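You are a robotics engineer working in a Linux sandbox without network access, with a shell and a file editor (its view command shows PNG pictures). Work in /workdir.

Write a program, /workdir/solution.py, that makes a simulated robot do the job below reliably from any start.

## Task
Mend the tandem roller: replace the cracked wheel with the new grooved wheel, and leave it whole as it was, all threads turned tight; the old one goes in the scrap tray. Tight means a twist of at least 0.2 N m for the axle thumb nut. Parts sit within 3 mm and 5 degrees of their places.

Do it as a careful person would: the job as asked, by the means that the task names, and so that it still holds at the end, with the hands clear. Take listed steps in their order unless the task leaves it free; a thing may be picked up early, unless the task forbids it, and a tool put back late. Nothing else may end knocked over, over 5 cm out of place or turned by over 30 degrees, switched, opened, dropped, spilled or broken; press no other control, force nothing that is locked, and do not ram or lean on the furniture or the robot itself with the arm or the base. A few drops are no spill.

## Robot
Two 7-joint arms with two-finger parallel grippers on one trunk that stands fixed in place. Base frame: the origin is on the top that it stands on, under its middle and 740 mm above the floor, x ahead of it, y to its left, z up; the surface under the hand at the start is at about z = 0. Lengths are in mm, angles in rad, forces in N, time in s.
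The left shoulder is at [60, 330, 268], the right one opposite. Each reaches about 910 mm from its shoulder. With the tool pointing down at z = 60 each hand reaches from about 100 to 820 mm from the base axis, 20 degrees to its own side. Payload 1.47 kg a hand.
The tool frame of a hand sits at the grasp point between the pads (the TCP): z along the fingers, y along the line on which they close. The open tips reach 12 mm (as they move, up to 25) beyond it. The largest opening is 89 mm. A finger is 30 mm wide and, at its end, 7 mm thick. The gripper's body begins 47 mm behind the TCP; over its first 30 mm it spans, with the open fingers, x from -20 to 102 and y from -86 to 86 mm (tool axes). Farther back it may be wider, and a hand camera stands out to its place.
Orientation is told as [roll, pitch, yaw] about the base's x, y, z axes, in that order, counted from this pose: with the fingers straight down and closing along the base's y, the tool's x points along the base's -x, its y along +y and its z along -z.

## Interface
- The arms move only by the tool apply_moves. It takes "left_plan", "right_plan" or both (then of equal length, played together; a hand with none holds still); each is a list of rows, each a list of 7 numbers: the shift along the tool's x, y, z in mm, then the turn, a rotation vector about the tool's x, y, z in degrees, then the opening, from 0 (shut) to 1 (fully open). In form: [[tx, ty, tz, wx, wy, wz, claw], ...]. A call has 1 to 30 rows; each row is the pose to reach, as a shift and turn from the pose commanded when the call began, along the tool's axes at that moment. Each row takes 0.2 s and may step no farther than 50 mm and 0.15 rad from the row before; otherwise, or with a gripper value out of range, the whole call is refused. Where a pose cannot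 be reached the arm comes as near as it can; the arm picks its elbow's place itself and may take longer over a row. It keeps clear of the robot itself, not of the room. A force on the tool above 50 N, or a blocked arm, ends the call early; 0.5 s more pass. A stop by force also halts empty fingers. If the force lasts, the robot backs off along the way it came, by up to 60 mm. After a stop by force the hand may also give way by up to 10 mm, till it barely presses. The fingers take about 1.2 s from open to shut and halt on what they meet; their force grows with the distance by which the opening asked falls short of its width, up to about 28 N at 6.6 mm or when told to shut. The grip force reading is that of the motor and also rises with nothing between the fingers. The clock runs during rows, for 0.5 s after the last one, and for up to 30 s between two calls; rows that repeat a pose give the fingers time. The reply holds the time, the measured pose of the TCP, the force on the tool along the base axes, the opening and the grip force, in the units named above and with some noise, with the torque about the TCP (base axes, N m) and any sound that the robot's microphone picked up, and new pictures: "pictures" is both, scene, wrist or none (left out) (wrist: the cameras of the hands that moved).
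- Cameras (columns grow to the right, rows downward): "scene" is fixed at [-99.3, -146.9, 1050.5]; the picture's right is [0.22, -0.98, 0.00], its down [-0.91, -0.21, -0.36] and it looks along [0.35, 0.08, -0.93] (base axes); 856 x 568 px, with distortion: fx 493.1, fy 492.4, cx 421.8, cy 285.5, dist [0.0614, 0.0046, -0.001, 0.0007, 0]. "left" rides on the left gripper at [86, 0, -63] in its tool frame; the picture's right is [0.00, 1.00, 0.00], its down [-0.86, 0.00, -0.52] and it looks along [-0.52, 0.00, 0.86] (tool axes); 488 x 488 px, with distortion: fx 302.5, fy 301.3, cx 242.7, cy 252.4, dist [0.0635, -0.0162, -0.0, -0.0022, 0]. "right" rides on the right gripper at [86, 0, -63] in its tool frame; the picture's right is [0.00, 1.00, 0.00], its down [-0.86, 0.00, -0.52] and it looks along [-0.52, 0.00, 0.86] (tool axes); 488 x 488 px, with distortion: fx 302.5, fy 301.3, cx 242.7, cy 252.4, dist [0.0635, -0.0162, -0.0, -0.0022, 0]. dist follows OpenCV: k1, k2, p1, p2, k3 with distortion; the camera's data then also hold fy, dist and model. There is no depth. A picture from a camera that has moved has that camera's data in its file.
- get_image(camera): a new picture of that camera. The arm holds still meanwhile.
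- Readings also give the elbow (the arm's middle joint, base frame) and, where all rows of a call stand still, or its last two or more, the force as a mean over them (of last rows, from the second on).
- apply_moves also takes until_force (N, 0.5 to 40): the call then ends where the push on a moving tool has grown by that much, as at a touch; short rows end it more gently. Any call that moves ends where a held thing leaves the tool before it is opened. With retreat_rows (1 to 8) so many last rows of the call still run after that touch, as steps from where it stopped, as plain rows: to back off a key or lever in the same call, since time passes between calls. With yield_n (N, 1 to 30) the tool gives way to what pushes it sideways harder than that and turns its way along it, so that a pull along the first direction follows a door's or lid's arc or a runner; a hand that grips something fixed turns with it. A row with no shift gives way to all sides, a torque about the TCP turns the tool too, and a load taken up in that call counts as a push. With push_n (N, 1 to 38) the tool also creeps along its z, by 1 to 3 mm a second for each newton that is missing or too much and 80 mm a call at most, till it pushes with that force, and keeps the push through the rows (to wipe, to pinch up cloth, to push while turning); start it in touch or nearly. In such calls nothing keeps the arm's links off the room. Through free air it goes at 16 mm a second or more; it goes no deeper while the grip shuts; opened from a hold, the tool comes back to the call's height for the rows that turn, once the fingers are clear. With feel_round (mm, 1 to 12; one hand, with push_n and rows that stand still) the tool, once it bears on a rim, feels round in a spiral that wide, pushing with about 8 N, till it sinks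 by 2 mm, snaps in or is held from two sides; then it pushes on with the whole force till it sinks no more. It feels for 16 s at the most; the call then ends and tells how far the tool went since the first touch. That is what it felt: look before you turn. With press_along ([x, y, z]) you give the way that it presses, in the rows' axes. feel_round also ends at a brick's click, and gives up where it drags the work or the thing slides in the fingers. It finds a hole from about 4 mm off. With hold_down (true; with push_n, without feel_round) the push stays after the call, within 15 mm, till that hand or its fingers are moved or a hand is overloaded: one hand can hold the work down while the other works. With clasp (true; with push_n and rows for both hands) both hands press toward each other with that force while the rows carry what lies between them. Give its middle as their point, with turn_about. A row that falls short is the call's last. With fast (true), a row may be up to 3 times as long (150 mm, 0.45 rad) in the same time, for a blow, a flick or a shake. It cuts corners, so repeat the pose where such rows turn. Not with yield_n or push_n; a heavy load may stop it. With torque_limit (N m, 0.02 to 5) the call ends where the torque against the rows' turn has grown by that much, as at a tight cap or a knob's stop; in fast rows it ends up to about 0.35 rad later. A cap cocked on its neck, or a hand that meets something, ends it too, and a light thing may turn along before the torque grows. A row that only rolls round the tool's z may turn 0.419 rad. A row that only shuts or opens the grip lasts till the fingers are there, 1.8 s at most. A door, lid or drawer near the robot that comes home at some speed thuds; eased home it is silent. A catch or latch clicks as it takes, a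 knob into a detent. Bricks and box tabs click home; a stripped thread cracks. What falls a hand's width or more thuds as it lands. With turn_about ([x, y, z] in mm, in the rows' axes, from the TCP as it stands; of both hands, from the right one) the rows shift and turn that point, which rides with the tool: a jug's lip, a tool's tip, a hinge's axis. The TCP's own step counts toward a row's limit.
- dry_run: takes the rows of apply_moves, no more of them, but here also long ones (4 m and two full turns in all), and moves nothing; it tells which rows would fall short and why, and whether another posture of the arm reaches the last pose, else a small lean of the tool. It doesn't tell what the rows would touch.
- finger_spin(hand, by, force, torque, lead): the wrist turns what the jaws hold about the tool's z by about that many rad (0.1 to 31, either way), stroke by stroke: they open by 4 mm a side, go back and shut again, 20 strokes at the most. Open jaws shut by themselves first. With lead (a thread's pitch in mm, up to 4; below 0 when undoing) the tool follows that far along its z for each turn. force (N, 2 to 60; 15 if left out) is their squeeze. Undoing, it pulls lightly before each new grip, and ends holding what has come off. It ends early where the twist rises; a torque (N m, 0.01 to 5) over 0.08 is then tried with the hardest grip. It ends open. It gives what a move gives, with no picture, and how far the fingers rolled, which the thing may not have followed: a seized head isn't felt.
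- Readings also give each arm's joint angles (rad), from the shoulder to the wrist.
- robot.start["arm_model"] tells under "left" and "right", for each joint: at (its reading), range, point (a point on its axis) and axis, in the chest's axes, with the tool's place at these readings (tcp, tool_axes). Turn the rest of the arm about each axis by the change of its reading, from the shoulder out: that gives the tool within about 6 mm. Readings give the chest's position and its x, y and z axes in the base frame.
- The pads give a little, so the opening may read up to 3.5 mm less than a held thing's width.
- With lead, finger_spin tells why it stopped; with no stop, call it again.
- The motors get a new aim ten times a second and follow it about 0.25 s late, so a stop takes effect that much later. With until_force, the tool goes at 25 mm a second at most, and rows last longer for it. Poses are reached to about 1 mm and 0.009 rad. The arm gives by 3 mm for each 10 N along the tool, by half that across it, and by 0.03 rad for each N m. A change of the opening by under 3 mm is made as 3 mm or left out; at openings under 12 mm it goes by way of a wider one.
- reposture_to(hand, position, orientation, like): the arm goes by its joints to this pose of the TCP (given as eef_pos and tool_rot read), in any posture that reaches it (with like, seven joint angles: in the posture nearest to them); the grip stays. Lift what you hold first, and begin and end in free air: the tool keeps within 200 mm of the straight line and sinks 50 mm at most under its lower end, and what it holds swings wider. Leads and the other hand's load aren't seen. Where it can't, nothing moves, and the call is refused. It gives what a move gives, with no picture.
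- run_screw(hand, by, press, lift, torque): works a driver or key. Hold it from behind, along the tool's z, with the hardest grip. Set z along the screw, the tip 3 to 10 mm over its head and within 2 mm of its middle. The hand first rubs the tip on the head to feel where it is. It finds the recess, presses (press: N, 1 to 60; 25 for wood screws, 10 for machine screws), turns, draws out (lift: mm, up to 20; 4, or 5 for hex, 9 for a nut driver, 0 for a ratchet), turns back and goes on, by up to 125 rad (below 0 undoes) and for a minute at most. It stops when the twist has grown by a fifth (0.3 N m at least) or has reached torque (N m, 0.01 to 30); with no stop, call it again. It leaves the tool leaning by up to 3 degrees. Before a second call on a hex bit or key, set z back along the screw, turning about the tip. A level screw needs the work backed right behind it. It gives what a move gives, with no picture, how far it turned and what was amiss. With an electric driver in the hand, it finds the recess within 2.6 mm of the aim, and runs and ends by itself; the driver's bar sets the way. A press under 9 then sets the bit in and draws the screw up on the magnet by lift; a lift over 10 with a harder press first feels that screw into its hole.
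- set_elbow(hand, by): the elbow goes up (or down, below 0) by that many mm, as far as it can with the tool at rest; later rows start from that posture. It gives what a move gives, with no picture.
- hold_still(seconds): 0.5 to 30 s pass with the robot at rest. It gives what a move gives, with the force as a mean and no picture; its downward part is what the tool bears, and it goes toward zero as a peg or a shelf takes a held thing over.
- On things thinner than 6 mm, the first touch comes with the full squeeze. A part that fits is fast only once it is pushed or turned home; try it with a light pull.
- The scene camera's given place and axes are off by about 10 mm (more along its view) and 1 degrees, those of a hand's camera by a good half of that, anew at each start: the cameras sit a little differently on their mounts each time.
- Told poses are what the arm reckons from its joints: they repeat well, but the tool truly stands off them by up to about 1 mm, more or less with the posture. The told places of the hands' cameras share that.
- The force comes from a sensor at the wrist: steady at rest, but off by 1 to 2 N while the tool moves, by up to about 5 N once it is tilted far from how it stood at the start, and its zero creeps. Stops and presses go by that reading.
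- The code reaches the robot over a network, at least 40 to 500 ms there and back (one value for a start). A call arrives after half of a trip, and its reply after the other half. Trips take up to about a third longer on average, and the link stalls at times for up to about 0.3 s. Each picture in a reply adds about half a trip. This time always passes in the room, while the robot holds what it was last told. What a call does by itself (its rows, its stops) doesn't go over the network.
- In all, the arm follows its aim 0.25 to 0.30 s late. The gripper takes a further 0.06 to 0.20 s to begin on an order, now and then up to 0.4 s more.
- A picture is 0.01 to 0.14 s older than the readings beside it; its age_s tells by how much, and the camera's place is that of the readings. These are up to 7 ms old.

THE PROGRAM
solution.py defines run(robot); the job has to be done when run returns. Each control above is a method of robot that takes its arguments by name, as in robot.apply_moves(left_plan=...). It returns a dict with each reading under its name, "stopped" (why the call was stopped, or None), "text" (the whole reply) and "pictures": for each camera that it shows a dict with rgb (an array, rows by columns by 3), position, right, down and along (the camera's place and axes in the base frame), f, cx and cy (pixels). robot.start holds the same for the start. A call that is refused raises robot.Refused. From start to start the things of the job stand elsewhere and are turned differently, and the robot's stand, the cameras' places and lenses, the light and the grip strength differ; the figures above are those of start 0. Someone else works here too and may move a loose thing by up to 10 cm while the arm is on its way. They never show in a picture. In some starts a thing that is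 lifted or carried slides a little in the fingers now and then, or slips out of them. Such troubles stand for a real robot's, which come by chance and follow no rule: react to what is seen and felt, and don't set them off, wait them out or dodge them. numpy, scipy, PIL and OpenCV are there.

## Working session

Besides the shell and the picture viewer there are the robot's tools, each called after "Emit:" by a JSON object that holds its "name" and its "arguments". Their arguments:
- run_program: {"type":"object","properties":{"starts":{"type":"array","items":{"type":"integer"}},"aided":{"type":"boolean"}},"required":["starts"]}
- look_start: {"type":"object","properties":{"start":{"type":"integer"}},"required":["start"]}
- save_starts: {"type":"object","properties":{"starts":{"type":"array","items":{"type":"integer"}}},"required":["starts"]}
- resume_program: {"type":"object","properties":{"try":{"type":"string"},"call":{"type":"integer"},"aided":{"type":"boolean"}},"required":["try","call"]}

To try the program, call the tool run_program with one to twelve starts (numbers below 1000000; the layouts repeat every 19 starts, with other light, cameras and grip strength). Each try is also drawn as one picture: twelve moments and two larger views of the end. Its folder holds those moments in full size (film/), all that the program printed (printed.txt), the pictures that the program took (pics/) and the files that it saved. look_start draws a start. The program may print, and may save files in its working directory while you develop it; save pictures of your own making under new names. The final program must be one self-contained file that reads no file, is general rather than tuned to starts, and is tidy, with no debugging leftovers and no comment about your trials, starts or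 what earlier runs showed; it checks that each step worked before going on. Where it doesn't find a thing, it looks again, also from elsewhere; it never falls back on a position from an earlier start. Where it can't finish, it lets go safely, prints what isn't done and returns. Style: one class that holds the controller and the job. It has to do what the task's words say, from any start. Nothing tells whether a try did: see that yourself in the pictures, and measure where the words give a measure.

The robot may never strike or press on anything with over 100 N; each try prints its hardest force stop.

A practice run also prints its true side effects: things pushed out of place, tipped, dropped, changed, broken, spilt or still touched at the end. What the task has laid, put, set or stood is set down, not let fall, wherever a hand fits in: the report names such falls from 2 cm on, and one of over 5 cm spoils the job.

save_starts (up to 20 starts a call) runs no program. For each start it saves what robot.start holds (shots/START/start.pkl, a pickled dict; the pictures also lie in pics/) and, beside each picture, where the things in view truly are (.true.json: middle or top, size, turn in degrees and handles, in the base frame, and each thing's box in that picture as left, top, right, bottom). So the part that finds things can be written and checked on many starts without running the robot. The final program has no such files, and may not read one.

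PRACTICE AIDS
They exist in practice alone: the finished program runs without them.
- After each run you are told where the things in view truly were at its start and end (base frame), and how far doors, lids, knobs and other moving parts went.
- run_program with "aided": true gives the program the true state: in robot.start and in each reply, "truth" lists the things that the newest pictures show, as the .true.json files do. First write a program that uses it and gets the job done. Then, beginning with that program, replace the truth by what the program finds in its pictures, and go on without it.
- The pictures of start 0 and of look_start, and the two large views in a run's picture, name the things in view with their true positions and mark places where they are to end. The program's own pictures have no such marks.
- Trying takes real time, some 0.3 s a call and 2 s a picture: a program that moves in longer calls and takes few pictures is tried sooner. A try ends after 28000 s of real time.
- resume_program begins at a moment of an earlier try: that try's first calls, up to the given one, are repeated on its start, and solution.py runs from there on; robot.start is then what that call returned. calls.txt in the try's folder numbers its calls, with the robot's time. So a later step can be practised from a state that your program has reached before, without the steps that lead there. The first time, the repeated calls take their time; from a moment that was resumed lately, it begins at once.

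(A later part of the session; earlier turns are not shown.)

```bash
cd /workdir && cat src/c_motion.py
```

```text
    # ------------------------------------------------------------------ arm and gripper

    def command(self, name, **arguments):
        try:
            self.state = getattr(self.robot, name)(**arguments)
        except self.robot.Refused as refusal:
            raise RuntimeError(f'a move was refused ({refusal})') from refusal
        return self.state

    def reading(self, name):
        return np.array(self.state[f'{self.hand}_{name}'], float)

    def here(self):
        frame = pose(*self.reading('eef_pos'))
        frame[:3, :3] = Rotation.from_euler('xyz', self.reading('tool_rot')).as_matrix()
        return frame @ pose(yaw=180)

    def polar(self, frame, hand=None):
        """Distance and bearing of a place from the shoulder."""
        x, y = frame[:2, 3] - self.shoulder[hand or self.hand]
        return np.hypot(x, y), np.degrees(np.arctan2(y, x))

    def roll_at(self, frame):
        return wrap(yaw_of(frame) - self.polar(frame)[1])

    def rows(self, poses):
        steps = steps_of(FLIP @ inv(self.here()) @ np.array(poses) @ FLIP)
        for last, turn in zip(steps[:, 3:], steps[1:, 3:]):
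            if norm(turn - last) > 180:         # count on past half a turn
                turn *= 1 - 360 / norm(turn)
        return [[*step, self.opening[self.hand] / FULL_OPENING] for step in steps.tolist()]

    def play(self, poses, **options):
        """Pass through the poses in one call; tell why it stopped early, if it did."""
        stopped = self.command('apply_moves', **{self.hand + '_plan': self.rows(poses)},
                               **options)['stopped']
        if 'left the tool' in (stopped or ''):
            self.command('hold_still', seconds=1.0)
        self.check_load()
        return stopped

    def check_load(self):
        if self.load and self.reading('width') < 0.6 * self.grip_width:
            part, self.load = self.load, None
            part.pose, part.place = self.here() @ self.grip, 'lost'
            raise RuntimeError('it left the fingers')

    def follow(self, poses):
        """Pass through the poses in free air and come to rest at the last one."""
        for first in range(0, len(poses), 29):
            leg = [self.here(), *poses[first:first + 29]]
            stopped = self.play(leg[1:] + leg[-1:])
            misses = norm(steps_of(inv(self.here()) @ np.array(leg)) * [1, 1, 1, 2, 2, 2], axis=1)
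            if stopped or misses[-1] > 8:
                back = leg[:max(np.argmin(misses), 1)][::-1]
                self.play([*self.line(back[0]), *back[1:5]])
                raise RuntimeError(f'the arm did not get through ({stopped or "out of reach"})')

    def line(self, goal, step=25.0):
        start = self.here()
        whole = steps_of(inv(start) @ goal)
        count = int(np.ceil(max(norm(whole[:3]) / step, norm(whole[3:]) / 7, 1)))
        return start @ motion(np.outer(np.arange(1, count + 1) / count, whole))

    def settle(self, goal):
        """Go to a pose nearby as exactly as the arm can."""
        for _ in range(4):
            miss = steps_of(inv(self.here()) @ goal)
            if norm(miss[:2]) < 0.55 and abs(miss[2]) < 0.8 and norm(miss[3:]) < 0.7:
                break
            small = np.abs(miss) < 1.6
            self.follow(self.line(self.here() @ motion(np.where(small, 0.55, 1) * miss)))

    def feel(self, goal, force, step=2.0):
        """Go slowly in a straight line; tell whether something stopped the hand."""
        poses = self.line(goal, step)
        return any(self.play(poses[first:first + 30], until_force=force)
                   for first in range(0, len(poses), 30))

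    def roll(self, angle, climb=0.0, step=23.5, **options):
        """Turn the hand about its own axis; tell whether the turn was stopped."""
        count = int(np.ceil(abs(angle) / step + 1e-6))
        share = np.append(np.arange(1, count + 1) / count, 1)
        return self.play(self.here() @ pose(z=climb * share, yaw=angle * share), **options)

    def jaws(self, opening):
        self.opening[self.hand] = opening
        self.play([self.here()])

    def first_short(self, poses):
        """The index of the first pose that the arm could not reach, or None."""
        text = self.robot.dry_run(**{self.hand + '_plan': self.rows(poses)})['text']
        short = re.search(r'fall short: rows? (\d+)', text)
        return int(short.group(1)) - 1 if short else None

    def home(self):
        """The pose in which the upper arm stands upright, high over everything."""
        x, y = self.shoulder[self.hand]
        return pose(x + 412, y, 509, 0)

    def take_posture(self, twist=0.0):
        """At home, bring the elbow to the top; a twist swings the shoulder's housing aside."""
        self.command('reposture_to', hand=self.hand, position=self.home()[:3, 3].tolist(),
                     orientation=[0.0, 0.0, np.pi], like=[twist, 0.0, -twist, 1.2, 0.0, 1.9, 0.0])

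    def get_ready(self):
        """Rise, unwind the wrist and go home."""
        self.follow(self.line(raised(self.here(), 480 - self.here()[2, 3]), step=40))
        self.roll(np.degrees(self.reading('joint angles')[6]) * (-1 if self.hand == 'left' else 1))
        self.travel(self.home())
        self.take_posture()

    def use(self, hand):
        """Put the working arm away and work with this one."""
        if hand != self.hand:
            self.travel(self.home())
            self.take_posture(twist=np.pi / 2)
            self.hand = hand
            self.take_posture()

    # ------------------------------------------------------------------ room to move

    def hull(self, opening):
        """Points that outline the hand and what it holds, in the hand's frame."""
        points = [(x, side * (opening / 2 + out), up - tip_depth(opening))
                  for x in range(-15, 16, 5) for side in (-1, 1) for out, up in (
                      (0, 0), (3.5, 0), (7, 0), (7, 9), (10, 17), (10, 28), (18, 40), (28, 55))]
        points += [(x, y, z) for z in (47, 90, 130) for x, y in (
            (-25, -70), (25, -70), (-25, 70), (25, 70), (-35, 0), (65, -35), (65, 35),
            (102, -30), (102, 0), (102, 30))]
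        for radius, z in ((55, 170), (55, 220), (80, 270), (115, HAND_LENGTH)):
            points += list(circle(radius, 8)[0] + [0, 0, z])
        if self.load:
            points += list(placed(self.grip, self.load.shape.body[::2]))
        return np.array(points, float)

    def solids(self, but=None):
        """What stands about, as pairs of a frame and the solids in it."""
        fixed = [(self.leaflet, LEAFLET_SOLIDS), (self.tray, TRAY_SOLIDS)]
        places = ['bench', 'tray']
        if but is None or but.place != 'roller':
            fixed.append((self.roller, CARRIAGE_SOLIDS))
            places.append('roller')
        for part in self.parts:
            if part.place in places and part is not but:
                length, width = np.abs(part.shape.points[:, :2]).max(0)
                fixed.append((part.pose, [(0, 0, length, width, part.pose[2, 3] + part.shape.height,
                                           0 if part.shape is COVER else width, 99)]))
        return [(frame, solids) for frame, solids in fixed if frame is not None]

    def depth_in(self, points, margin, but=None):
        """How far each point would have to rise to clear what stands within a margin of it."""
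        depth = np.full(points.shape[:-1], -np.inf)
        for frame, solids in self.solids(but):
            x, y = np.moveaxis((points[..., :2] - frame[:2, 3]) @ frame[:2, :2], -1, 0)
            for at_x, at_y, length, width, height, corner, steepness in solids:
                off = np.hypot(np.maximum(np.abs(x - at_x) - length + corner, 0),
                               np.maximum(np.abs(y - at_y) - width + corner, 0)) - corner
                top = np.minimum(height, steepness * (y - at_y + width + margin))
                depth = np.where(off < margin, np.maximum(depth, top - points[..., 2]), depth)
        return depth

    def overlap(self, poses, opening, margin, but=None):
        """How far the hand at each pose would have to rise to keep a margin from everything."""
        return self.depth_in(placed(np.array(poses), self.hull(opening)), margin, but).max(-1)

    def clearance(self, poses, opening, but=None):
        """The widest of a few margins that the hand keeps at each pose, or 0."""
        return np.max([margin * (self.overlap(poses, opening, margin, but) <= 0)
                       for margin in (25, 14, 8, 4, 1)], 0)

    def swing(self, start, goal):
        """Poses that swing round the shoulder from the start to the goal, as low as is safe."""
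        ends = []
        for frame in (start, goal):
            ends.append([*self.polar(frame), frame[2, 3], self.roll_at(frame),
                         *yaw_and_lean(frame)[1]])
        change = np.subtract(ends[1], ends[0])
        change[1] = wrap(change[1])
        length = np.hypot(change[0], np.radians(change[1]) * max(ends[0][0], ends[1][0]))
        turn = np.hypot(change[1] + change[3], norm(change[4:]))
        count = int(np.ceil(max(np.hypot(length, change[2]) / 32, turn / 7.5, 1)))
        poses = []
        for share in np.linspace(0, 1, count + 1):
            radius, bearing, z, roll, *lean = ends[0] + share * change
            frame = pose(*self.shoulder[self.hand], z, bearing) @ pose(radius, yaw=roll)
            poses.append(leaning(frame, lean))
        lift = np.maximum(self.overlap(poses, self.opening[self.hand], 24) + 9, 0)
        spacing = np.abs(np.subtract.outer(range(count + 1), range(count + 1)))
        lift = (lift - 12 * np.maximum(spacing - 1, 0)).max(1).clip(0)
        up = np.linspace(0, lift[0], int(lift[0] / 25) + 2)[1:]
        down = np.linspace(lift[-1], 0, int(lift[-1] / 25) + 2)
        return ([raised(start, by) for by in up if by > 0]
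                + [raised(frame, by) for frame, by in zip(poses[1:], lift[1:])]
                + [raised(goal, by) for by in down if lift[-1] > 0])

    def route(self, goal, *onward):
        """A way to the goal that the arm can take and go on from, or None."""
        if abs(self.roll_at(goal)) > WRIST_LIMIT:
            return None
        start = self.here()
        turn = self.roll_at(goal) - self.roll_at(start)
        hub = pose(OPEN_X, np.mean([start[1, 3], goal[1, 3]]), max(start[2, 3], goal[2, 3], 110))
        hub = hub @ pose(yaw=self.polar(hub)[1] + self.roll_at(start))
        for stops in ([], [hub, hub @ pose(yaw=turn)]):
            stops = [start, *stops, goal]
            poses = [frame for ends in zip(stops, stops[1:]) for frame in self.swing(*ends)]
            tried = poses[::-(1 + len(poses) // 27)][::-1]
            if self.first_short(tried + list(onward)) is None:
                return poses
        return None

    def travel(self, goal):
        poses = self.route(goal)
        if poses is None:
            raise RuntimeError('the arm finds no way there')
        self.follow(poses)
        elbow = inv(pose(*self.shoulder[self.hand], 0, self.polar(goal)[1])) @ pose(*self.reading('elbow'))
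        if abs(elbow[1, 3]) > 70:
            self.command('set_elbow', hand=self.hand, by=200)
            self.check_load()

    def least_lean(self, frame, hand=None):
        """How far the fingers must point outward (or inward, below 0) to get to a place."""
        radius = self.polar(frame, hand)[0]
        return np.degrees(np.arcsin(np.clip((radius - np.clip(radius, *REACH)) / HAND_LENGTH, -1, 1)))

    def outward(self, frame, angle):
        """The pose tipped so that the fingers point away from the shoulder."""
        bearing = np.radians(self.polar(frame)[1])
        return leaning(frame, angle * np.array([np.sin(bearing), -np.cos(bearing), 0]))
```

```bash
cd /workdir && cat src/d_vision.py
```

```text
    # ------------------------------------------------------------------ pictures

    def look(self, camera=None):
        camera = camera or self.hand
        return self.view(camera, self.robot.get_image(camera=camera)['pictures'][camera])

    def view(self, camera, picture):
        """A picture with its camera's pose and, for each colour, how much each pixel has it."""
        told = np.eye(4)
        told[:3] = np.column_stack([picture[key] for key in ('right', 'down', 'along', 'position')])
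        logs = np.log(cv2.GaussianBlur(picture['rgb'].astype(np.float32), (0, 0), 0.7) + 6)
        tones = np.dstack([logs[..., 0] - logs[..., 1], logs[..., 2] - logs[..., 1], logs[..., 1]])
        red, blue, light = cv2.split(tones)
        bluish = (blue - red > 0.15) & (blue > -0.12) & (red < -0.08) & (light > 3.8)
        if bluish.mean() > 0.03:
            self.bench_tone[camera] = np.median(tones[bluish], 0)
        glare = ramp(logs[..., :2].min(-1), np.log(240), np.log(254)) * ramp(blue, -0.04, -0.1)
        red, blue, light = cv2.split(tones - self.bench_tone.get(camera, BENCH_TONE))
        warm = ramp(red, 0.09, 0.17)
        neutral = warm * ramp(red, 0.47, 0.39) * ramp(blue, -0.5, -0.38)
        glint = np.maximum(glare, ramp(light, 0.25, 0.45) * warm * ramp(blue, -0.2, -0.35))
        layers = dict(
            bench=(1 - warm) * ramp(red, -0.25, -0.17) * ramp(blue, -0.25, -0.15)
            * ramp(light, -1.4, -1.1),
            white=neutral * ramp(light, -0.7, -0.4),
            dark=neutral * ramp(light, 0.1, -0.2),
            brass=np.maximum(glint, ramp(blue, -0.55, -0.8) * ramp(red, 0.22, 0.3)
                             * ramp(red, 0.8, 0.65)),
            brown=ramp(red, 0.34, 0.46) * ramp(red, 0.95, 0.8) * ramp(blue, -0.95, -0.8)
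            * ramp(light, 0.2, -0.1),
            orange=ramp(red, 0.5, 0.72) * ramp(blue, -0.25, -0.42),
            red=ramp(red, 0.55, 0.85) * ramp(blue, -0.7, -0.5),
            logs=logs)
        return SimpleNamespace(camera=camera, told=told, layers=layers, dist=picture['dist'],
                               focal=(picture['f'], picture['fy']),
                               centre=(picture['cx'], picture['cy']))

    def project(self, view, points, mount=None):
        """The pixels of points; those far outside of the view land outside of the picture."""
        mount = self.mount.get(view.camera, np.eye(4)) if mount is None else mount
        camera = view.told @ mount
        x, y, z = np.moveaxis((points - camera[:3, 3]) @ camera[:3, :3], -1, 0)
        z = np.maximum(z, 1e-3)
        x, y = np.clip(x / z, -1.3, 1.3), np.clip(y / z, -1.3, 1.3)
        k1, k2, p1, p2, k3 = view.dist
        rr = x * x + y * y
        stretch = 1 + rr * (k1 + rr * (k2 + rr * k3)) + 2 * (p1 * y + p2 * x)
        return np.stack([x * stretch + p2 * rr, y * stretch + p1 * rr], -1) * view.focal + view.centre

    @staticmethod
    def read(layer, pixels):
        """A layer's values at rows of pixels; 0 outside of the picture."""
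        pixels = pixels.astype(np.float32)
        return np.concatenate([cv2.remap(layer, pixels[first:first + 30000], None, cv2.INTER_LINEAR)
                               for first in range(0, len(pixels), 30000)])

    def sample(self, view, layer, poses, points):
        """A layer's values at the points for each of the poses."""
        return self.read(view.layers[layer],
                         self.project(view, placed(poses.reshape(-1, 4, 4), points)))

    def outline_match(self, view, shape, poses, margin, ground=None):
        """The share of the silhouette that has the shape's colour inside and the ground outside."""
        def values_at(layer, shift):
            values = self.sample(view, layer, poses, shape.points + shift * shape.normals)
            return values.reshape(len(values), 2, -1)
        outside = values_at(ground, margin) if ground else 1 - values_at(shape.colour, margin)
        return (values_at(shape.colour, -margin).min(1) * outside.max(1)).mean(1)

    def rim_match(self, view, face, poses):
        """How sharply the picture changes across the rims of a face."""
        inner, outer = (self.sample(view, 'logs', poses, face[0] + shift * face[1])
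                        for shift in (-0.5, 0.5))
        change = norm(inner - outer, axis=-1)
        return (change / (change + 0.6)).mean(1)

    def body_match(self, view, shape, poses, margin):
        """How well the silhouette of a shape stands out, whichever way up it lies."""
        pixels = self.project(view, placed(poses, shape.body[::2]))
        farthest = (pixels @ circle(1, 16)[0][:, :2].T).argmax(1)
        corners = np.take_along_axis(pixels, farthest[..., None], 1)
        sides = np.roll(corners, -1, 1) - corners
        lengths = norm(sides, axis=-1) + 1e-6
        scale = view.focal[0] / norm(poses[:, :3, 3] - view.told[:3, 3], axis=1)
        outward = sides[..., ::-1] * [1, -1] * (margin * scale[:, None] / lengths)[..., None]
        layer = view.layers[shape.colour] + 0.5 * (1 - view.layers['bench'])
        steps = [self.read(layer, corners + share * sides - outward)
                 - self.read(layer, corners + share * sides + outward) for share in (0.17, 0.5, 0.83)]
        return (np.mean(steps, 0) * lengths).sum(1) / lengths.sum(1)

    def face_match(self, view, shape, poses):
        """How well the rims show on the face that is turned to the camera."""
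        ray = view.told[:3, 3] - poses[:, :3, 3]
        facing = (ray * poses[:, :3, 2]).sum(1) / norm(ray, axis=1)
        return sum(ramp(side * facing, 0.1, 0.3) * (self.rim_match(view, face, poses) - 0.25)
                   for side, face in ((1, shape.top), (-1, shape.underside)))

    def roller_match(self, view, poses, margin):
        """Two nuts on a dark cover, with bench all round."""
        nuts = [self.outline_match(view, NUT, poses @ pose(x, 0, NUT_Z), margin)
                for x in (-STUD_X, STUD_X)]
        cover = self.outline_match(view, COVER, poses @ pose(0, COVER_Y, COVER_Z), margin, 'bench')
        around = self.sample(view, 'bench', poses, rectangle(230, 130)[0]).mean(1)
        return (nuts[0] * nuts[1] * cover * around) ** 0.25

    def refine(self, match, start, spread, rounds=6, count=200):
        """Draw poses ever closer round the best ones; give the result and how well it matches."""
        middle, cover = np.zeros(6), np.diag(np.square(spread)).astype(float)
        for _ in range(rounds):
            steps = self.random.multivariate_normal(middle, cover, count)
            best = steps[np.argsort(match(start @ motion(steps)))[-count // 8:]]
            middle, cover = best.mean(0), 0.85 * np.cov(best.T) + 0.15 * cover
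        frame = start @ motion(middle)
        return frame, float(match(frame[None])[0])

    def sharpen(self, view, shape, start, spread, ground=None):
        """Fit an upright shape that lies near a pose: by its silhouette, then by its rims."""
        def match(poses, margins, weight):
            return (sum(self.outline_match(view, shape, poses, margin, ground) for margin in margins)
                    + weight * self.rim_match(view, shape.top, poses))
        frame, _ = self.refine(lambda poses: match(poses, (4.5, 2), 1.5), start, spread)
        frame, _ = self.refine(lambda poses: match(poses, (1.2,), 5), frame,
                               np.minimum(spread, [0.8, 0.8, 0.8, 2, 2, 0.5]))
        return frame, float(match(frame[None], (5 if shape is TRAY else 3,), 0)[0])

    def fit_any_way_up(self, views, shape, middles, others):
        """The best match and pose of a shape, other than the known ones, near one of these places."""
        to_foot = pose(z=-np.mean(shape.band))

        def coarse(poses, margin=4):
            known = sum(norm((poses @ to_foot - other)[:, :3, :] @ [0, 0, shape.height / 2, 1], axis=1)
                        < shape.height for other in others)
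            return np.mean([self.body_match(view, shape, poses @ to_foot, margin)
                            for view in views], 0) - known

        def fine(poses):
            sunk = np.maximum(-1 - placed(poses @ to_foot, shape.body[::4])[..., 2].min(1), 0)
            faces = np.mean([self.face_match(view, shape, poses @ to_foot) for view in views], 0)
            return (coarse(poses, 1.2) + coarse(poses, 3)) / 2 + 2 * faces - 0.1 * sunk
        if shape is COVER:
            few = [pose(yaw=yaw) @ motion([0, 0, 0, *lean, 0]) for yaw in range(0, 360, 15)
                   for lean in ((0, 7), (0, 28), (45, 0))]
            many = [pose(yaw=yaw) @ motion([0, 0, 0, roll, pitch, 0]) for yaw in range(0, 360, 6)
                    for roll in (-75, -45, -20, 0, 20, 45, 75) for pitch in (-30, -15, 0, 15, 30)]
        else:
            few = [pose(), *(pose(yaw=[0, 45, 90, 135]) @ pitched(90))]
            many = [pose(), pitched(180), *(pose(yaw=yaw) @ pitched(tilt) for yaw in range(0, 360, 20)
                                            for tilt in (20, 41, 65, 90, 120, 150))]
        poses = (middles[:, None] @ np.array(few)).reshape(-1, 4, 4)
        matches = np.concatenate([coarse(poses[first:first + 2000])
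                                  for first in range(0, len(poses), 2000)])
        fits = []
        for _ in range(2):
            best = poses[np.argmax(matches)]
            matches[apart(poses, best) < 0.6 * shape.width] = -1
            best, _ = self.refine(coarse, best, [3, 3, 3, 8, 8, 3], 4, 100)
            turned = pose(*best[:3, 3]) @ np.array(many)
            values = fine(turned)
            for _ in range(5):
                start = turned[np.argmax(values)]
                values[norm(turned[:, :3, :3] - start[:3, :3], axis=(1, 2)) < 0.8] = -9
                fits.append(self.refine(fine, start, [1.5, 1.5, 1.5, 8, 8, 2], 6, 100))
        turned_over = to_foot @ pose(z=shape.height) @ pitched(180) @ inv(to_foot)
        for spread in ([1.5, 1.5, 2, 9, 9, 2], [1, 1, 1.5, 6, 6, 1], [0.5, 0.5, 0.5, 3, 3, 1]):
            best, _ = max(fits, key=lambda fit: fit[1])
            fits += [self.refine(fine, start, spread, 8) for start in (best, best @ turned_over)]
        frame, match = max(fits, key=lambda fit: fit[1])
        return match, frame @ to_foot

    def grid(self, centre, radius, step, z=0.0):
        x, y = np.mgrid[-radius:radius + 1:step, -radius:radius + 1:step].reshape(2, -1)
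        near = np.hypot(x, y) <= radius
        return pose(centre[0, 3] + x[near], centre[1, 3] + y[near], z)

    def sightings(self, view, shape, places, margin, ground='bench', count=4):
        """The few best matches of a shape at these places, well apart, as (match, pose)."""
        inside = shape.points[len(shape.points) // 2:] * [0.7, 0.3, 1]
        places = places[self.sample(view, shape.colour, places, inside[::8]).mean(1) > 0.25]
        poses = (places[:, None] @ pose(yaw=list(shape.yaws))).reshape(-1, 4, 4)
        found = []
        matches = self.outline_match(view, shape, poses, margin, ground) if len(poses) else []
        while len(found) < count and np.max(matches, initial=0) > 0.15:
            best = np.argmax(matches)
            found.append((float(matches[best]), poses[best]))
            matches[apart(poses, poses[best]) < 0.8 * shape.width] = 0
        return found

    def roller_sightings(self, view, places):
        found = []
        for _, nut in self.sightings(view, NUT, raised(places, NUT_Z), 4, None, count=12):
            poses = raised(nut, -NUT_Z) @ pose(yaw=np.arange(0, 360, 4)) @ pose(STUD_X)
            poses = np.concatenate([poses, poses @ pose(yaw=180)])
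            matches = self.roller_match(view, poses, 4)
            if matches.max() > 0.3:
                found.append(self.refine(lambda tried: self.roller_match(view, tried, 3),
                                         poses[np.argmax(matches)], [2, 2, 0, 0, 0, 2], 3, 80)[::-1])
        return found

    @staticmethod
    def agreed(sightings):
        """Places sorted by how strongly the views agree on them, from a list for each view."""
        left = [found for in_view in sightings for found in in_view]

        def support(frame):
            return sum(max([match ** 3 for match, other in in_view if apart(frame, other) < 35],
                           default=0) for in_view in sightings)
        places = []
        for _, frame in sorted(left, key=lambda found: -support(found[1]) - found[0]):
            if all(apart(frame, other) > 45 for other in places):
                places.append(frame)
        return places

    def find_leaflet(self, views):
        """The leaflet's easel, as the pose of the middle of its foot, or None."""
        def match(poses, margin):
            total = 0
            for view in views:
                inner, outer = (self.sample(view, 'white', poses, edge[::2, :][:28])
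                                for edge in (LEAFLET.points - margin * LEAFLET.normals,
                                             LEAFLET.points + margin * LEAFLET.normals))
                front = self.sample(view, 'bench', poses, foot - [0, margin, 0])
                back = self.sample(view, 'white', poses, foot + [0, 0.45 * margin, 0.9 * margin])
                total = total + (inner - outer).mean(1) + (front * back).mean(1)
            return total
        foot = np.outer(np.linspace(-190, 190, 8), [1, 0, 0])
        places = self.grid(self.roller, 520, 30)
        poses = (places[:, None] @ pose(yaw=np.arange(0, 360, 15))).reshape(-1, 4, 4)
        poses = poses[(inv(poses) @ self.roller)[:, 1, 3] < 0]
        fits = [self.refine(lambda tried: match(tried, 22) + match(tried, 8), poses[index],
                            [20, 15, 0, 0, 0, 6], 6, 120)
                for index in np.argsort(match(poses, 25))[-3:]]
        frame, value = max(fits, key=lambda fit: fit[1])
        self.note('leaflet', frame, value)
        return frame if value > 1 else None
```

```bash
cd /workdir && cat src/e_job.py
```

```text
    # ------------------------------------------------------------------ finding things

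    def panorama(self):
        """Pictures all round from where the hand is."""
        views = []
        for roll in (140, 70, 0, -70, -140):
            self.roll(roll - self.roll_at(self.here()))
            views.append(self.look())
        return views

    def survey(self):
        """Find the roller, the leaflet, the tray and the new wheel, and choose the arm."""
        views = [self.view('scene', self.robot.start['pictures']['scene'])]
        for self.hand in HANDS:
            self.get_ready()
        bench = self.grid(pose(400, 0), 720, 6)
        for shift in ((0, 0), (-140, 110), (90, 150)):
            views.append(self.look('scene'))
            for self.hand, inward in zip(HANDS, (-1, 1)):
                self.travel(pose(shift[0], inward * shift[1]) @ self.home())
                views += self.panorama()
                self.travel(self.home())
            found = [self.agreed([self.roller_sightings(view, bench) for view in views]),
                     self.agreed([self.sightings(view, TRAY, self.grid(pose(400, 0), 720, 12), 10)
                                  for view in views]),
                     self.agreed([self.sightings(view, NEW_WHEEL, bench, 6) for view in views])]
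            if all(found):
                break
        else:
            raise RuntimeError('the roller, the tray or the new wheel is nowhere to be seen')
        self.overview = views
        self.roller, self.tray, wheel = (places[0] for places in found)
        self.leaflet = self.find_leaflet(views)
        self.new_wheel = self.add_part('new wheel', NEW_WHEEL, wheel, 'bench')

        def effort(hand):
            lean = sum(abs(self.least_lean(self.roller @ pose(x), hand)) for x in (-50, 50))
            return lean, self.polar(self.roller, hand)[0]
        self.main_hand, self.hand = sorted(HANDS, key=effort)
        self.use(self.main_hand)

    def measure_roller(self):
        """Look at the nuts from all round: that places the studs and the camera on its hand."""
        self.opening[self.hand] = 75
        bearing = self.polar(self.roller)[1]
        views = []
        for roll, high, aside in ((140, 0, 0), (105, 1, 25), (70, 0, -15), (35, 1, -25), (0, 0, 0),
                                  (-35, 1, 25), (-70, 0, 15), (-105, 1, -25), (-140, 0, 0)):
            for z in (190, 150, 118) if high else (118,):
                goal = pose(*self.roller[:2, 3], z, bearing + roll) @ pose(-10, aside)
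                if self.clearance(goal, 75) >= 14 and self.route(goal):
                    self.travel(goal)
                    views.append(self.look())
                    break
        for spread in (8, 1.5):
            self.calibrate(views, spread)
        self.roller = max((self.roller, self.roller @ pose(yaw=180)), key=lambda frame: sum(
            self.outline_match(view, COVER, frame @ pose(0, COVER_Y, COVER_Z), 3, 'bench')[0]
            for view in views))
        self.leaflet = self.find_leaflet(self.overview + views[1::2])

    def calibrate(self, views, spread):
        marks = []
        for view in views:
            roller, _ = self.refine(
                lambda poses: sum(self.outline_match(view, NUT, poses @ pose(x, 0, NUT_Z), margin)
                                  for x in (-STUD_X, STUD_X) for margin in (3, 9)),
                self.roller, [spread, spread, 0, 0, 0, spread / 2])
            for x in (-STUD_X, STUD_X):
                nut, match = self.sharpen(view, NUT, roller @ pose(x, 0, NUT_Z), [1, 1, 0, 0, 0, 0])
                if match > 0.5:
                    marks.append((view, x, self.project(view, raised(nut, NUT.height)[:3, 3])))
        if len(marks) < 5:
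            raise RuntimeError('the nuts of the roller cannot be made out')

        def misses(guess):
            roller = self.roller @ pose(*guess[6:8], NUT_Z + NUT.height, guess[8])
            pixels = [self.project(view, (roller @ pose(x))[:3, 3], motion(guess[:6])) - pixel
                      for view, x, pixel in marks]
            return np.append(np.ravel(pixels) / 0.5, guess[:6] / [5, 5, 10, 0.6, 0.6, 0.6])
        best = least_squares(misses, np.zeros(9), loss='soft_l1', f_scale=1.5)
        self.note('calibrate', len(marks), best.x, np.std(best.fun[:-6]) * 0.5)
        self.mount[self.hand] = motion(best.x[:6])
        self.roller = self.roller @ pose(*best.x[6:8], 0, best.x[8])

    def facing_out(self, frame, yaws):
        """The yaws, those first that turn the camera away from the nearest part of the robot."""
        x, y = min((frame[:2, 3] - column for column in self.columns), key=norm)
        return sorted(yaws, key=lambda yaw: abs(wrap(yaw - np.degrees(np.arctan2(y, x)))))

    def hand_poses(self, frame, height, yaws=None, lean_too=False):
        """Hand poses this high over a place: upright where the arm allows, else leaning."""
        bearing = self.polar(frame)[1]
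        least = self.least_lean(frame)
        groups = []
        if abs(least) < 3:
            any_yaw = bearing + np.arange(-135, 136, 15)
            groups.append(pose(*raised(frame, height)[:3, 3],
                               self.facing_out(frame, any_yaw if yaws is None else yaws)))
        if lean_too:
            side = 1 if self.polar(frame)[0] > np.mean(REACH) else -1
            for extra in (3, 7, 12, 18):
                upright = pose(*frame[:3, 3], self.facing_out(frame, [bearing] if yaws is None else yaws))
                groups.append([self.outward(place, least + side * extra) @ pose(z=height)
                               for place in upright])
        return groups

    def choose(self, groups, opening, but=None, back=60, least_room=1):
        """The roomiest pose of the first group that has one which the arm can get down to."""
        for group in groups:
            rooms = self.clearance(group, opening, but)
            for index in np.argsort(-rooms, kind='stable'):
                goal = group[index]
                if rooms[index] >= least_room and self.route(
                        raised(goal, back), raised(goal, back / 2), goal):
                    return goal
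        return None

    def recognise(self, view, shape, near, radius, others=()):
        """The pose of a thing that lies flat on the bench, or None."""
        step = 8 if len(shape.yaws) > 1 else 4
        for _, frame in self.sightings(view, shape, self.grid(near, radius, step), step):
            if all(apart(frame, other) > 20 for other in (*others, self.roller @ pose(y=COVER_Y))):
                turn = 3 if len(shape.yaws) > 1 else 0
                frames = [frame, frame @ pose(yaw=180)] if shape is COVER else [frame]
                fits = [self.sharpen(view, shape, start, [4, 4, 0, 0, 0, turn], 'bench')
                        for start in frames]
                frame, match = max(fits, key=lambda fit: self.rim_match(view, shape.top, fit[0])[0])
                self.note('recognise', shape.colour, frame, match)
                if match > 0.55:
                    return frame
        return None

    def views_round(self, near, height):
        """Pictures of a place from three sides, as far as the arm allows."""
        self.opening[self.hand] = FULL_OPENING
        radius, bearing = self.polar(near)
        spot = pose(*self.shoulder[self.hand], 0, bearing) @ pose(np.clip(radius, 230, 660))
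        way = 1 if self.roll_at(self.here()) > 0 else -1
        views = []
        for rolls in ((115, 75), (0, 30, -30), (-115, -75)):
            places = [pose(*spot[:2, 3], height + up, bearing + way * roll) @ pose(back)
                      for up, back in ((0, 0), (0, -45), (130, 0)) for roll in rolls]
            goal = self.choose([[place] for place in places], FULL_OPENING, back=0, least_room=14)
            if goal is not None:
                self.travel(goal)
                views.append(self.look())
        return views

    def likes_of(self, part):
        """Where the other parts of the same shape are."""
        return [other.pose for other in self.parts if other.shape is part.shape and other is not part]

    def spot(self, views, part, near, radius):
        """The best match of a part in these pictures, whichever way up, and its pose."""
        shape = part.shape
        step = max(shape.width / 7, radius / 60)
        middles = (self.grid(near, radius, step)[:, None] @ pose(z=np.arange(5, 58, step)))
        middles = middles.reshape(-1, 4, 4)

        def tint(reach):
            points = circle(reach * shape.width, 6)[0]
            return sum(self.sample(view, shape.colour, middles, points).mean(1) for view in views)
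        if len(views) > 1:
            middles = middles[tint(0.25) > 0.45 * len(views)]
        if len(views) < 2 or not len(middles):
            return 0, near
        middles = middles[np.argsort(0.6 * tint(0.9) - tint(0.25))[:3000]]
        match, frame = self.fit_any_way_up(views, shape, middles, self.likes_of(part))
        self.note('spot', shape.colour, frame, match, len(middles))
        return match, frame

    def locate(self, part):
        """Look for a lost part from ever higher up, then from close by; note how it lies."""
        near, fits = part.pose, []
        for height in (135, 250, 420):
            match, frame = self.spot(self.views_round(near, height), part, near, 1.2 * height)
            if match > 0.55 and (height > 135 or apart(frame, near) > 55):
                fits.append((match - 0.3, frame))
                match, frame = self.spot(self.views_round(frame, 135), part, frame, 45)
            fits.append((match, frame))
            match, frame = max(fits, key=lambda fit: fit[0])
            if match > 0.9:
                break
        if match < 0.65:
            raise RuntimeError('it is nowhere to be seen')
        shape = part.shape
        if shape is not NUT and tilt_of(frame) > 90:
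            frame = frame @ pose(z=shape.height) @ pitched(180)
        x, y, z = (inv(self.tray) @ frame @ pose(z=shape.height / 2))[:3, 3]
        askew = abs(wrap(yaw_of(frame) - yaw_of(part.seat))) if shape is COVER else 0
        part.pose, part.place = frame, 'astray'
        if shape is OLD_WHEEL and abs(x) < 55 and abs(y) < 40 and z < 31:
            part.place = 'tray'
        elif apart(frame, part.seat) < 3.5 and max(tilt_of(frame), 3 * askew) < 15:
            part.pose = raised(part.seat, max(frame[2, 3] - part.seat[2, 3], 0))
            part.place = 'roller'
        elif tilt_of(frame) < 9 and frame[2, 3] < 2.5:
            part.pose = pose(*frame[:2, 3], 0, yaw_of(frame))
        self.note('located', part.place, part.pose)

    def find_cracked_wheel(self):
        """Which of the two wheels is the browned one."""
        yaws = yaw_of(self.roller) + np.array([-90, 90, -45, 45, 135, -135])
        for yaw in self.facing_out(self.roller, yaws):
            goal = self.choose([[pose(*self.roller[:2, 3], 112, yaw)]], 60, back=0)
            if goal is not None:
                self.travel(goal)
                view = self.look()
                tops = self.roller @ pose([-STUD_X, STUD_X], 0, WHEEL_Z + OLD_WHEEL.height)
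                brown, white = (self.sample(view, colour, tops, circle(19)[0]).mean(1)
                                for colour in ('brown', 'white'))
                self.note('wheels', brown, white)
                worn = brown - white
                if abs(worn[0] - worn[1]) > 0.6:
                    return np.argmax(worn)
        raise RuntimeError('it is not clear which wheel is cracked')

    # ------------------------------------------------------------------ taking and laying

    def grasp_yaws(self, shape, frame, on_roller):
        """The hand's yaws for a part: across the cover, and along the roller for what is in it."""
        if shape is COVER:
            return yaw_of(frame) + self.cover_yaws
        if on_roller and shape is not NUT:
            return yaw_of(self.roller) + np.array([-90, 90])
        return None

    def hand_for(self, frame, wanted):
        if abs(self.least_lean(frame, wanted)) <= 15:
            return wanted
        return min(HANDS, key=lambda hand: abs(self.least_lean(frame, hand)))

    def square_grasp(self, part):
        """The hand's pose for taking a part that lies level, or None; sets the opening."""
        shape, on_roller = part.shape, part.place == 'roller'
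        groups = self.hand_poses(part.pose, shape.grasp,
                                 self.grasp_yaws(shape, part.pose, on_roller), not on_roller)
        for spare in (13,) if on_roller else (28, 12):
            self.opening[self.hand] = shape.width + spare
            goal = self.choose(groups, shape.width + spare, part, least_room=1 if on_roller else 4)
            if goal is not None:
                return goal
        return None

    def odd_grasp(self, part):
        """The hand's pose for a part that lies tilted or hemmed in, or None; sets the opening."""
        shape, axis = part.shape, part.pose[:3, 2]
        band = placed(part.pose, np.outer(shape.band, [0, 0, 1]))
        body = placed(part.pose, shape.body)
        heading = np.degrees(np.arctan2(axis[1], axis[0]))
        yaws = heading + np.arange(0, 360, 15)
        if shape is COVER:
            yaws = yaw_of(part.pose) + np.array([0, 180])
        options = []
        for tip in {0, min(20, tilt_of(part.pose)), min(40, tilt_of(part.pose))}:
            for yaw in yaws:
                toward = yaw if axis[2] < -0.98 else heading
                turned = pose(*band.mean(0), toward) @ pitched(-tip) @ pose(yaw=yaw - toward)
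                up = axis @ turned[:3, :3]
                left_over = abs(levelling(up) - np.clip(levelling(up), *PITCH_RANGE))
                cost = np.degrees(np.arcsin(min(abs(up[1]), 1))) + 0.3 * left_over + 0.1 * tip
                width = np.ptp(body @ turned[:3, 1])
                for spare, margin, penalty in ((14, 4.5, 0), (7, 2.5, 14), (5, 1, 30)):
                    shifts = np.array([3, -3, 9, -9] + [25, -25, 45, -45] * (shape is COVER))
                    goals = turned @ pose(shifts, 0, tip_depth(width) - 5)
                    points = placed(goals, np.vstack([self.hull(width), self.hull(width + spare)]))
                    rise = np.maximum(self.depth_in(points, margin, part), -points[..., 2]).max(1)
                    for shift, goal, by in zip(shifts, goals, np.maximum(rise + 1.5, 0)):
                        goal = raised(goal, by)
                        held = placed(inv(goal), band)[:, 2].max() + tip_depth(width)
                        if held > 2.5 and width + spare < FULL_OPENING:
                            tried = sum(np.allclose(goal[:3, :3], miss[:3, :3], atol=0.3)
                                        and apart(goal, miss) < 10 for miss in part.misses)
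                            options.append((cost + penalty + 0.3 * abs(shift - 3) + 0.5 * by
                                            + 25 * tried, width + spare, [goal]))
< truncated lines 277-463 >
...f, goal):
        wrist = goal @ pose(z=HAND_LENGTH)
        return (self.polar(wrist)[0] < REACH[1]
                and min(norm(wrist[:2, 3] - column) for column in self.columns) > 210)

    def view_tray(self):
        """Hover over the tray and see where it stands now."""
        for _ in range(4):
            goal = self.choose(self.hand_poses(self.tray, 128, lean_too=True)
                               + self.hand_poses(self.tray, 105), self.opening[self.hand], back=0)
            if goal is None:
                raise RuntimeError('the hand cannot get over the tray')
            self.travel(goal)
            view = self.look()
            seen = self.recognise(view, TRAY, self.tray, 130)
            if seen is not None and apart(seen, self.tray) < 25:
                self.tray = seen
                return view
            for height in (200, 380):
                for view in self.views_round(self.tray, height) if seen is None else ():
                    seen = self.recognise(view, TRAY, self.tray, height) if seen is None else seen
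            if seen is None:
                raise RuntimeError('the tray is nowhere to be seen')
            self.tray = seen
        raise RuntimeError('the tray is not found at rest')

    def scrap(self, wheel):
        """Lay the wheel in the hand into the tray and see that it lies there."""
        self.view_tray()
        yaws = yaw_of(self.tray) + np.array([90, -90, 0, 180])
        inward = pose(*self.shoulder[self.hand])
        places = sorted(self.tray @ pose([0, -12, 12], 0, TRAY_FLOOR), key=lambda place: (
            round(abs(self.least_lean(place))), apart(place, self.tray), apart(place, inward)))
        groups = [[goal @ pose(*-self.grip[:2, 3]) for goal in group] for place in places[:2]
                  for group in self.hand_poses(place, -self.grip[2, 3], yaws, lean_too=True)]
        groups = [[raised(goal, TRAY_FLOOR - placed(goal, self.hull(48))[:, 2].min()) for goal in group]
                  for group in groups]
        goal = self.choose(groups, wheel.shape.width + 8, back=45, least_room=4)
        if goal is None:
            raise RuntimeError('the hand cannot get into the tray')
        self.lay(wheel, goal, 'tray', spare=8)
        self.check_scrapped(wheel)

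    def check_scrapped(self, wheel):
        view = self.view_tray()
        found = self.sightings(view, OLD_WHEEL, self.grid(self.tray, 50, 4, TRAY_FLOOR), 4, None)
        self.note('scrapped', found[:1])
        if not found or found[0][0] < 0.4:
            wheel.place = 'lost'
            raise RuntimeError('it does not lie in the tray')
        wheel.pose = found[0][1]

    # ------------------------------------------------------------------ threads

    def roll_range(self, nut):
        """How far the hand can roll either way where it is."""
        start, now = self.here(), self.roll_at(self.here())
        ends = []
        for way in (-1, 1):
            turns = way * np.arange(0, WRIST_LIMIT - way * now + 1, 10.0)
            poses = start @ pose(yaw=turns)
            blocked = self.overlap(poses, NUT.width + 13, 14, nut) > 0
            short = self.first_short(poses)
            count = min(np.argmax(blocked) if blocked.any() else len(turns),
                        len(turns) if short is None else short - 1)
            ends.append(now + turns[max(count - 1, 0)])
        if ends[1] - ends[0] < 50:
            raise RuntimeError('the hand has no room to turn')
        return ends

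    def regrip(self, nut, roll):
        """Open, roll back and take the nut again, squarely on its axis."""
        if self.opening[self.hand] == 0:
            self.jaws(NUT.width + 11)
        self.roll(roll - self.roll_at(self.here()))
        self.settle(pose(*raised(nut.pose, NUT.grasp)[:3, 3], yaw_of(self.here())))
        self.close_on(nut)

    def stroke(self, nut, to_roll, **options):
        """Turn the nut, following its thread; tell whether the turn was stopped."""
        before = self.roll_at(self.here())
        stopped = self.roll(to_roll - before, LEAD * (to_roll - before) / 360, **options)
        climb = LEAD * (self.roll_at(self.here()) - before) / 360
        nut.pose[2, 3] = np.clip(nut.pose[2, 3] + climb, NUT_Z, THREAD_START)
        nut.turns += abs(climb) / LEAD
        return stopped

    def undo(self, nut):
        """Turn a nut until a light pull lifts it; it ends in the fingers."""
        low, high = self.roll_range(nut)
        nut.turns = 0
        while nut.turns < 12:
            self.regrip(nut, low)
            if self.stroke(nut, high):
                raise RuntimeError('the hand met something while it turned the nut')
            start = self.here()
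            if nut.pose[2, 3] > THREAD_START - 0.3 and not self.feel(raised(start, 6), 4, step=1):
                nut.pose = raised(nut.pose, self.here()[2, 3] - start[2, 3])
                return
        raise RuntimeError('the nut does not come off')

    def tighten(self, nut):
        """Run a nut down from the start of its thread, and turn it tight."""
        low, high = self.roll_range(nut)
        nut.turns = 0
        if self.roll_at(self.here()) < low + 30:
            self.regrip(nut, high)
        while not self.stroke(nut, low, torque_limit=0.15,
                              step=23.5 if nut.pose[2, 3] > NUT_Z + 1.2 else 11):
            if nut.turns > THREAD_START - NUT_Z + 3:
                raise RuntimeError('the nut does not get tight')
            self.regrip(nut, high)
        self.note('ran down', nut.turns)
        if nut.turns < THREAD_START - NUT_Z - 1.5:
            raise RuntimeError('the nut jams on its thread')
        twist = self.turn_on(nut, low, high)
        if twist < 1.25 * TIGHT:
            twist = max(twist, self.turn_on(nut, low, high))
        if twist < 1.05 * TIGHT:
            raise RuntimeError('the nut is not tight enough')
        nut.pose[2, 3] = NUT_Z

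    def turn_on(self, nut, low, high):
        """Turn a seated nut on in small steps; give the greatest twist that it took."""
        self.jaws(NUT.width + 11)
        slack = self.reading('ft_torque')[2]
        self.regrip(nut, min(high, max(self.roll_at(self.here()), low + 130)))
        twist = 0
        for count in range(min(int((self.roll_at(self.here()) - low) / 5), 26)):
            self.roll(-5)
            twist = max(twist, self.reading('ft_torque')[2] - slack)
            if twist > 1.45 * TIGHT or (count > 14 and twist > 1.25 * TIGHT):
                break
        self.note('twist', twist, count)
        return twist

    # ------------------------------------------------------------------ putting on the studs

    def see_grip(self):
        """Check that the part lies in the fingers as it was taken; if it slid, set it down."""
        part, expected = self.load, self.here() @ self.grip
        view = self.look()
        seen, _ = self.sharpen(view, part.shape, expected, [2.5, 0.7, 0, 0, 0, 0])
        shift = (inv(self.here()) @ seen)[0, 3] - self.grip[0, 3]
        match = self.rim_match(view, part.shape.top, seen)[0]
        self.note('grip', shift, match, _)
        if abs(shift) > 2.4 + part.doubts or match < 0.33 - 0.05 * part.doubts:
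            part.doubts += 1
            self.sure = False
            raise RuntimeError('it slid in the fingers')
        self.grip[0, 3] += shift / 2

    def find_seat(self, goal, gap):
        """Lower the hand gently here and there till it gets down; give the offset, or None."""
        places, gaps = list(SEARCH), []
        while places:
            aside = places.pop(0)
            self.settle(pose(*aside[:2], gap + 2.5) @ goal)
            self.feel(raised(self.here(), goal[2, 3] - 5 - self.here()[2, 3]), 7, step=2.5)
            gap = self.here()[2, 3] - goal[2, 3]
            self.note('gap', gap, aside)
            if gap < 2.5:
                return aside
            if gap < min(gaps, default=0) - 1:      # on the chamfer: the hole is close by
                places = [*(aside + 0.8 * SEARCH[1:8]), *places]
            gaps.append(gap)
        return None

    def mount_part(self, part):
        """Put the part in the hand over its stud or studs, down to its seat."""
        seat = part.seat if part.shape is not NUT else pose(*part.seat[:2, 3], THREAD_START)
        yaws = self.grasp_yaws(part.shape, seat, True)
        if part.shape is COVER:
            yaws = [yaw_of(seat) - yaw_of(self.grip)]
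        over = STUD_TOP + 10 - seat[2, 3]
        part.place = 'roller'
        goal = self.choose(self.hand_poses(seat, part.shape.grasp, yaws), part.shape.width + 12,
                           part, back=over)
        part.place = 'hand'
        if goal is None:
            self.sure = False
            raise RuntimeError('the hand cannot get to its seat')
        self.travel(raised(goal, over))
        self.see_grip()
        goal = goal @ pose(*-self.grip[:3, 3] - [0, 0, part.shape.grasp])
        aside = self.find_seat(goal, over - 7.5)
        if aside is None:
            self.follow(self.line(raised(goal, over)))
            self.sure = False
            raise RuntimeError('it does not go down to its seat')
        part.pose = pose(*aside) @ seat
        if part.shape is NUT:
            part.place, self.load = 'roller', None
            self.tighten(part)
        self.let_go(part, 'roller')

    # ------------------------------------------------------------------ the job

    def back_off(self):
        """After a mishap, free the hand and lift it clear."""
        if self.load is None and self.opening[self.hand] == 0:
            self.jaws(min(self.reading('width') + 12, FULL_OPENING))
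        if self.here()[2, 3] < 90:
            self.feel(raised(self.here(), 90 - self.here()[2, 3]), 15, step=4)

    def lies_free(self, part):
        return (part.place == 'astray' and part.pose[2, 3] == 0 and not self.least_lean(part.pose)
                and self.depth_in(placed(part.pose, part.shape.body), 40, part).max() <= 0)

    def step_with(self, part, deliver):
        """Do the next thing that brings a part on; tell whether it has arrived."""
        hand = self.main_hand
        if deliver == self.scrap and abs(self.least_lean(self.tray, hand)) > 30:
            hand = self.hand_for(self.tray, hand)
        if part.place == 'lost':
            self.locate(part)
            if deliver == self.park and self.lies_free(part):
                part.place = 'bench'
        elif part.place == 'tray' or (part.place == 'bench' and deliver == self.park):
            return True
        elif self.load is None:
            self.use(hand if part.place == 'roller' else self.hand_for(part.pose, hand))
            self.take(part)
        elif self.hand == hand and self.held_squarely():
            deliver(part)
            return True
        else:
            self.park(part, hand)
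        return False

    def transfer(self, part, deliver):
        """Bring a part from wherever it is to where it belongs, trying again after mishaps."""
        troubles = []
        for _ in range(45):
            try:
                if self.step_with(part, deliver):
                    return
            except RuntimeError as trouble:
                self.note('TROUBLE', part.name, str(trouble))
                troubles.append(str(trouble))
                if troubles.count(str(trouble)) > 5:
                    break
                with suppress(RuntimeError):
                    self.back_off()
        raise RuntimeError(f'the {part.name}: {troubles[-1] if troubles else "it does not lie level"}')

    def add_part(self, name, shape, frame, place='roller'):
        self.parts.append(SimpleNamespace(name=name, shape=shape, pose=frame.copy(), place=place,
                                          seat=frame, doubts=0, misses=[]))
        return self.parts[-1]

    def open_roller(self):
        self.cover = self.add_part('cover', COVER, self.roller @ pose(0, COVER_Y, COVER_Z))
        self.nuts, self.spacers, self.wheels = (
            [self.add_part(name, shape, self.roller @ pose(x, 0, z)) for x in (-STUD_X, STUD_X)]
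            for name, shape, z in (('thumb nut', NUT, NUT_Z), ('spacer', SPACER, SPACER_Z),
                                   ('wheel', NEW_WHEEL, WHEEL_Z)))
        for part in (*self.nuts, self.cover):
            self.transfer(part, self.park)

    def remove_cracked_wheel(self):
        self.stud = self.find_cracked_wheel()
        wheel = self.wheels[self.stud]
        wheel.name, wheel.shape, self.new_wheel.seat = 'cracked wheel', OLD_WHEEL, wheel.seat
        self.transfer(self.spacers[self.stud], self.park)
        self.transfer(wheel, self.scrap)

    def fit_new_wheel(self):
        for part in (self.new_wheel, self.spacers[self.stud]):
            self.transfer(part, self.mount_part)

    def close_roller(self):
        for part in (self.cover, *self.nuts):
            self.transfer(part, self.mount_part)

    def inspect(self):
        """See from several sides that the cover and the nuts sit in their places."""
        views = self.views_round(self.roller, 150)
        self.travel(self.home())
        for part in (self.cover, *self.nuts):
            matches = [self.sharpen(view, part.shape, part.seat, [1, 1, 0, 0, 0, 0]) for view in views]
            self.note('inspect', part, [(apart(frame, part.seat), match) for frame, match in matches])
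            if sum(match > 0.4 and apart(frame, part.seat) < 3 for frame, match in matches) < len(views) / 2:
                raise RuntimeError(f'the {part.name} is not seen in its place')

    def give_up(self):
        """Set down what the hand holds, and lift the hand clear."""
        with suppress(RuntimeError):
            if self.load:
                self.park(self.load)
        with suppress(RuntimeError):
            if self.load:
                self.feel(raised(self.here(), -self.here()[2, 3]), 4)
                self.let_go(self.load, 'astray')
        with suppress(RuntimeError):
            self.back_off()

    def mend(self):
        steps = [('find the roller, the tray and the new wheel', self.survey),
                 ('measure the roller', self.measure_roller),
                 ('take off the nuts and the cover', self.open_roller),
                 ('lay the cracked wheel in the scrap tray', self.remove_cracked_wheel),
                 ('fit the new wheel and its spacer', self.fit_new_wheel),
                 ('put the cover on and turn the nuts tight', self.close_roller),
                 ('check the mended roller', self.inspect)]
        for index, (_, step) in enumerate(steps):
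            try:
                step()
            except Exception as trouble:
                self.note('FAILED', trouble)
                print(f'Stopped: {trouble}. Not done:', '; '.join(name for name, _ in steps[index:]))
                self.give_up()
                return
        print('The roller is mended, and the cracked wheel lies in the scrap tray.')

    def note(self, *things):
        pass
```

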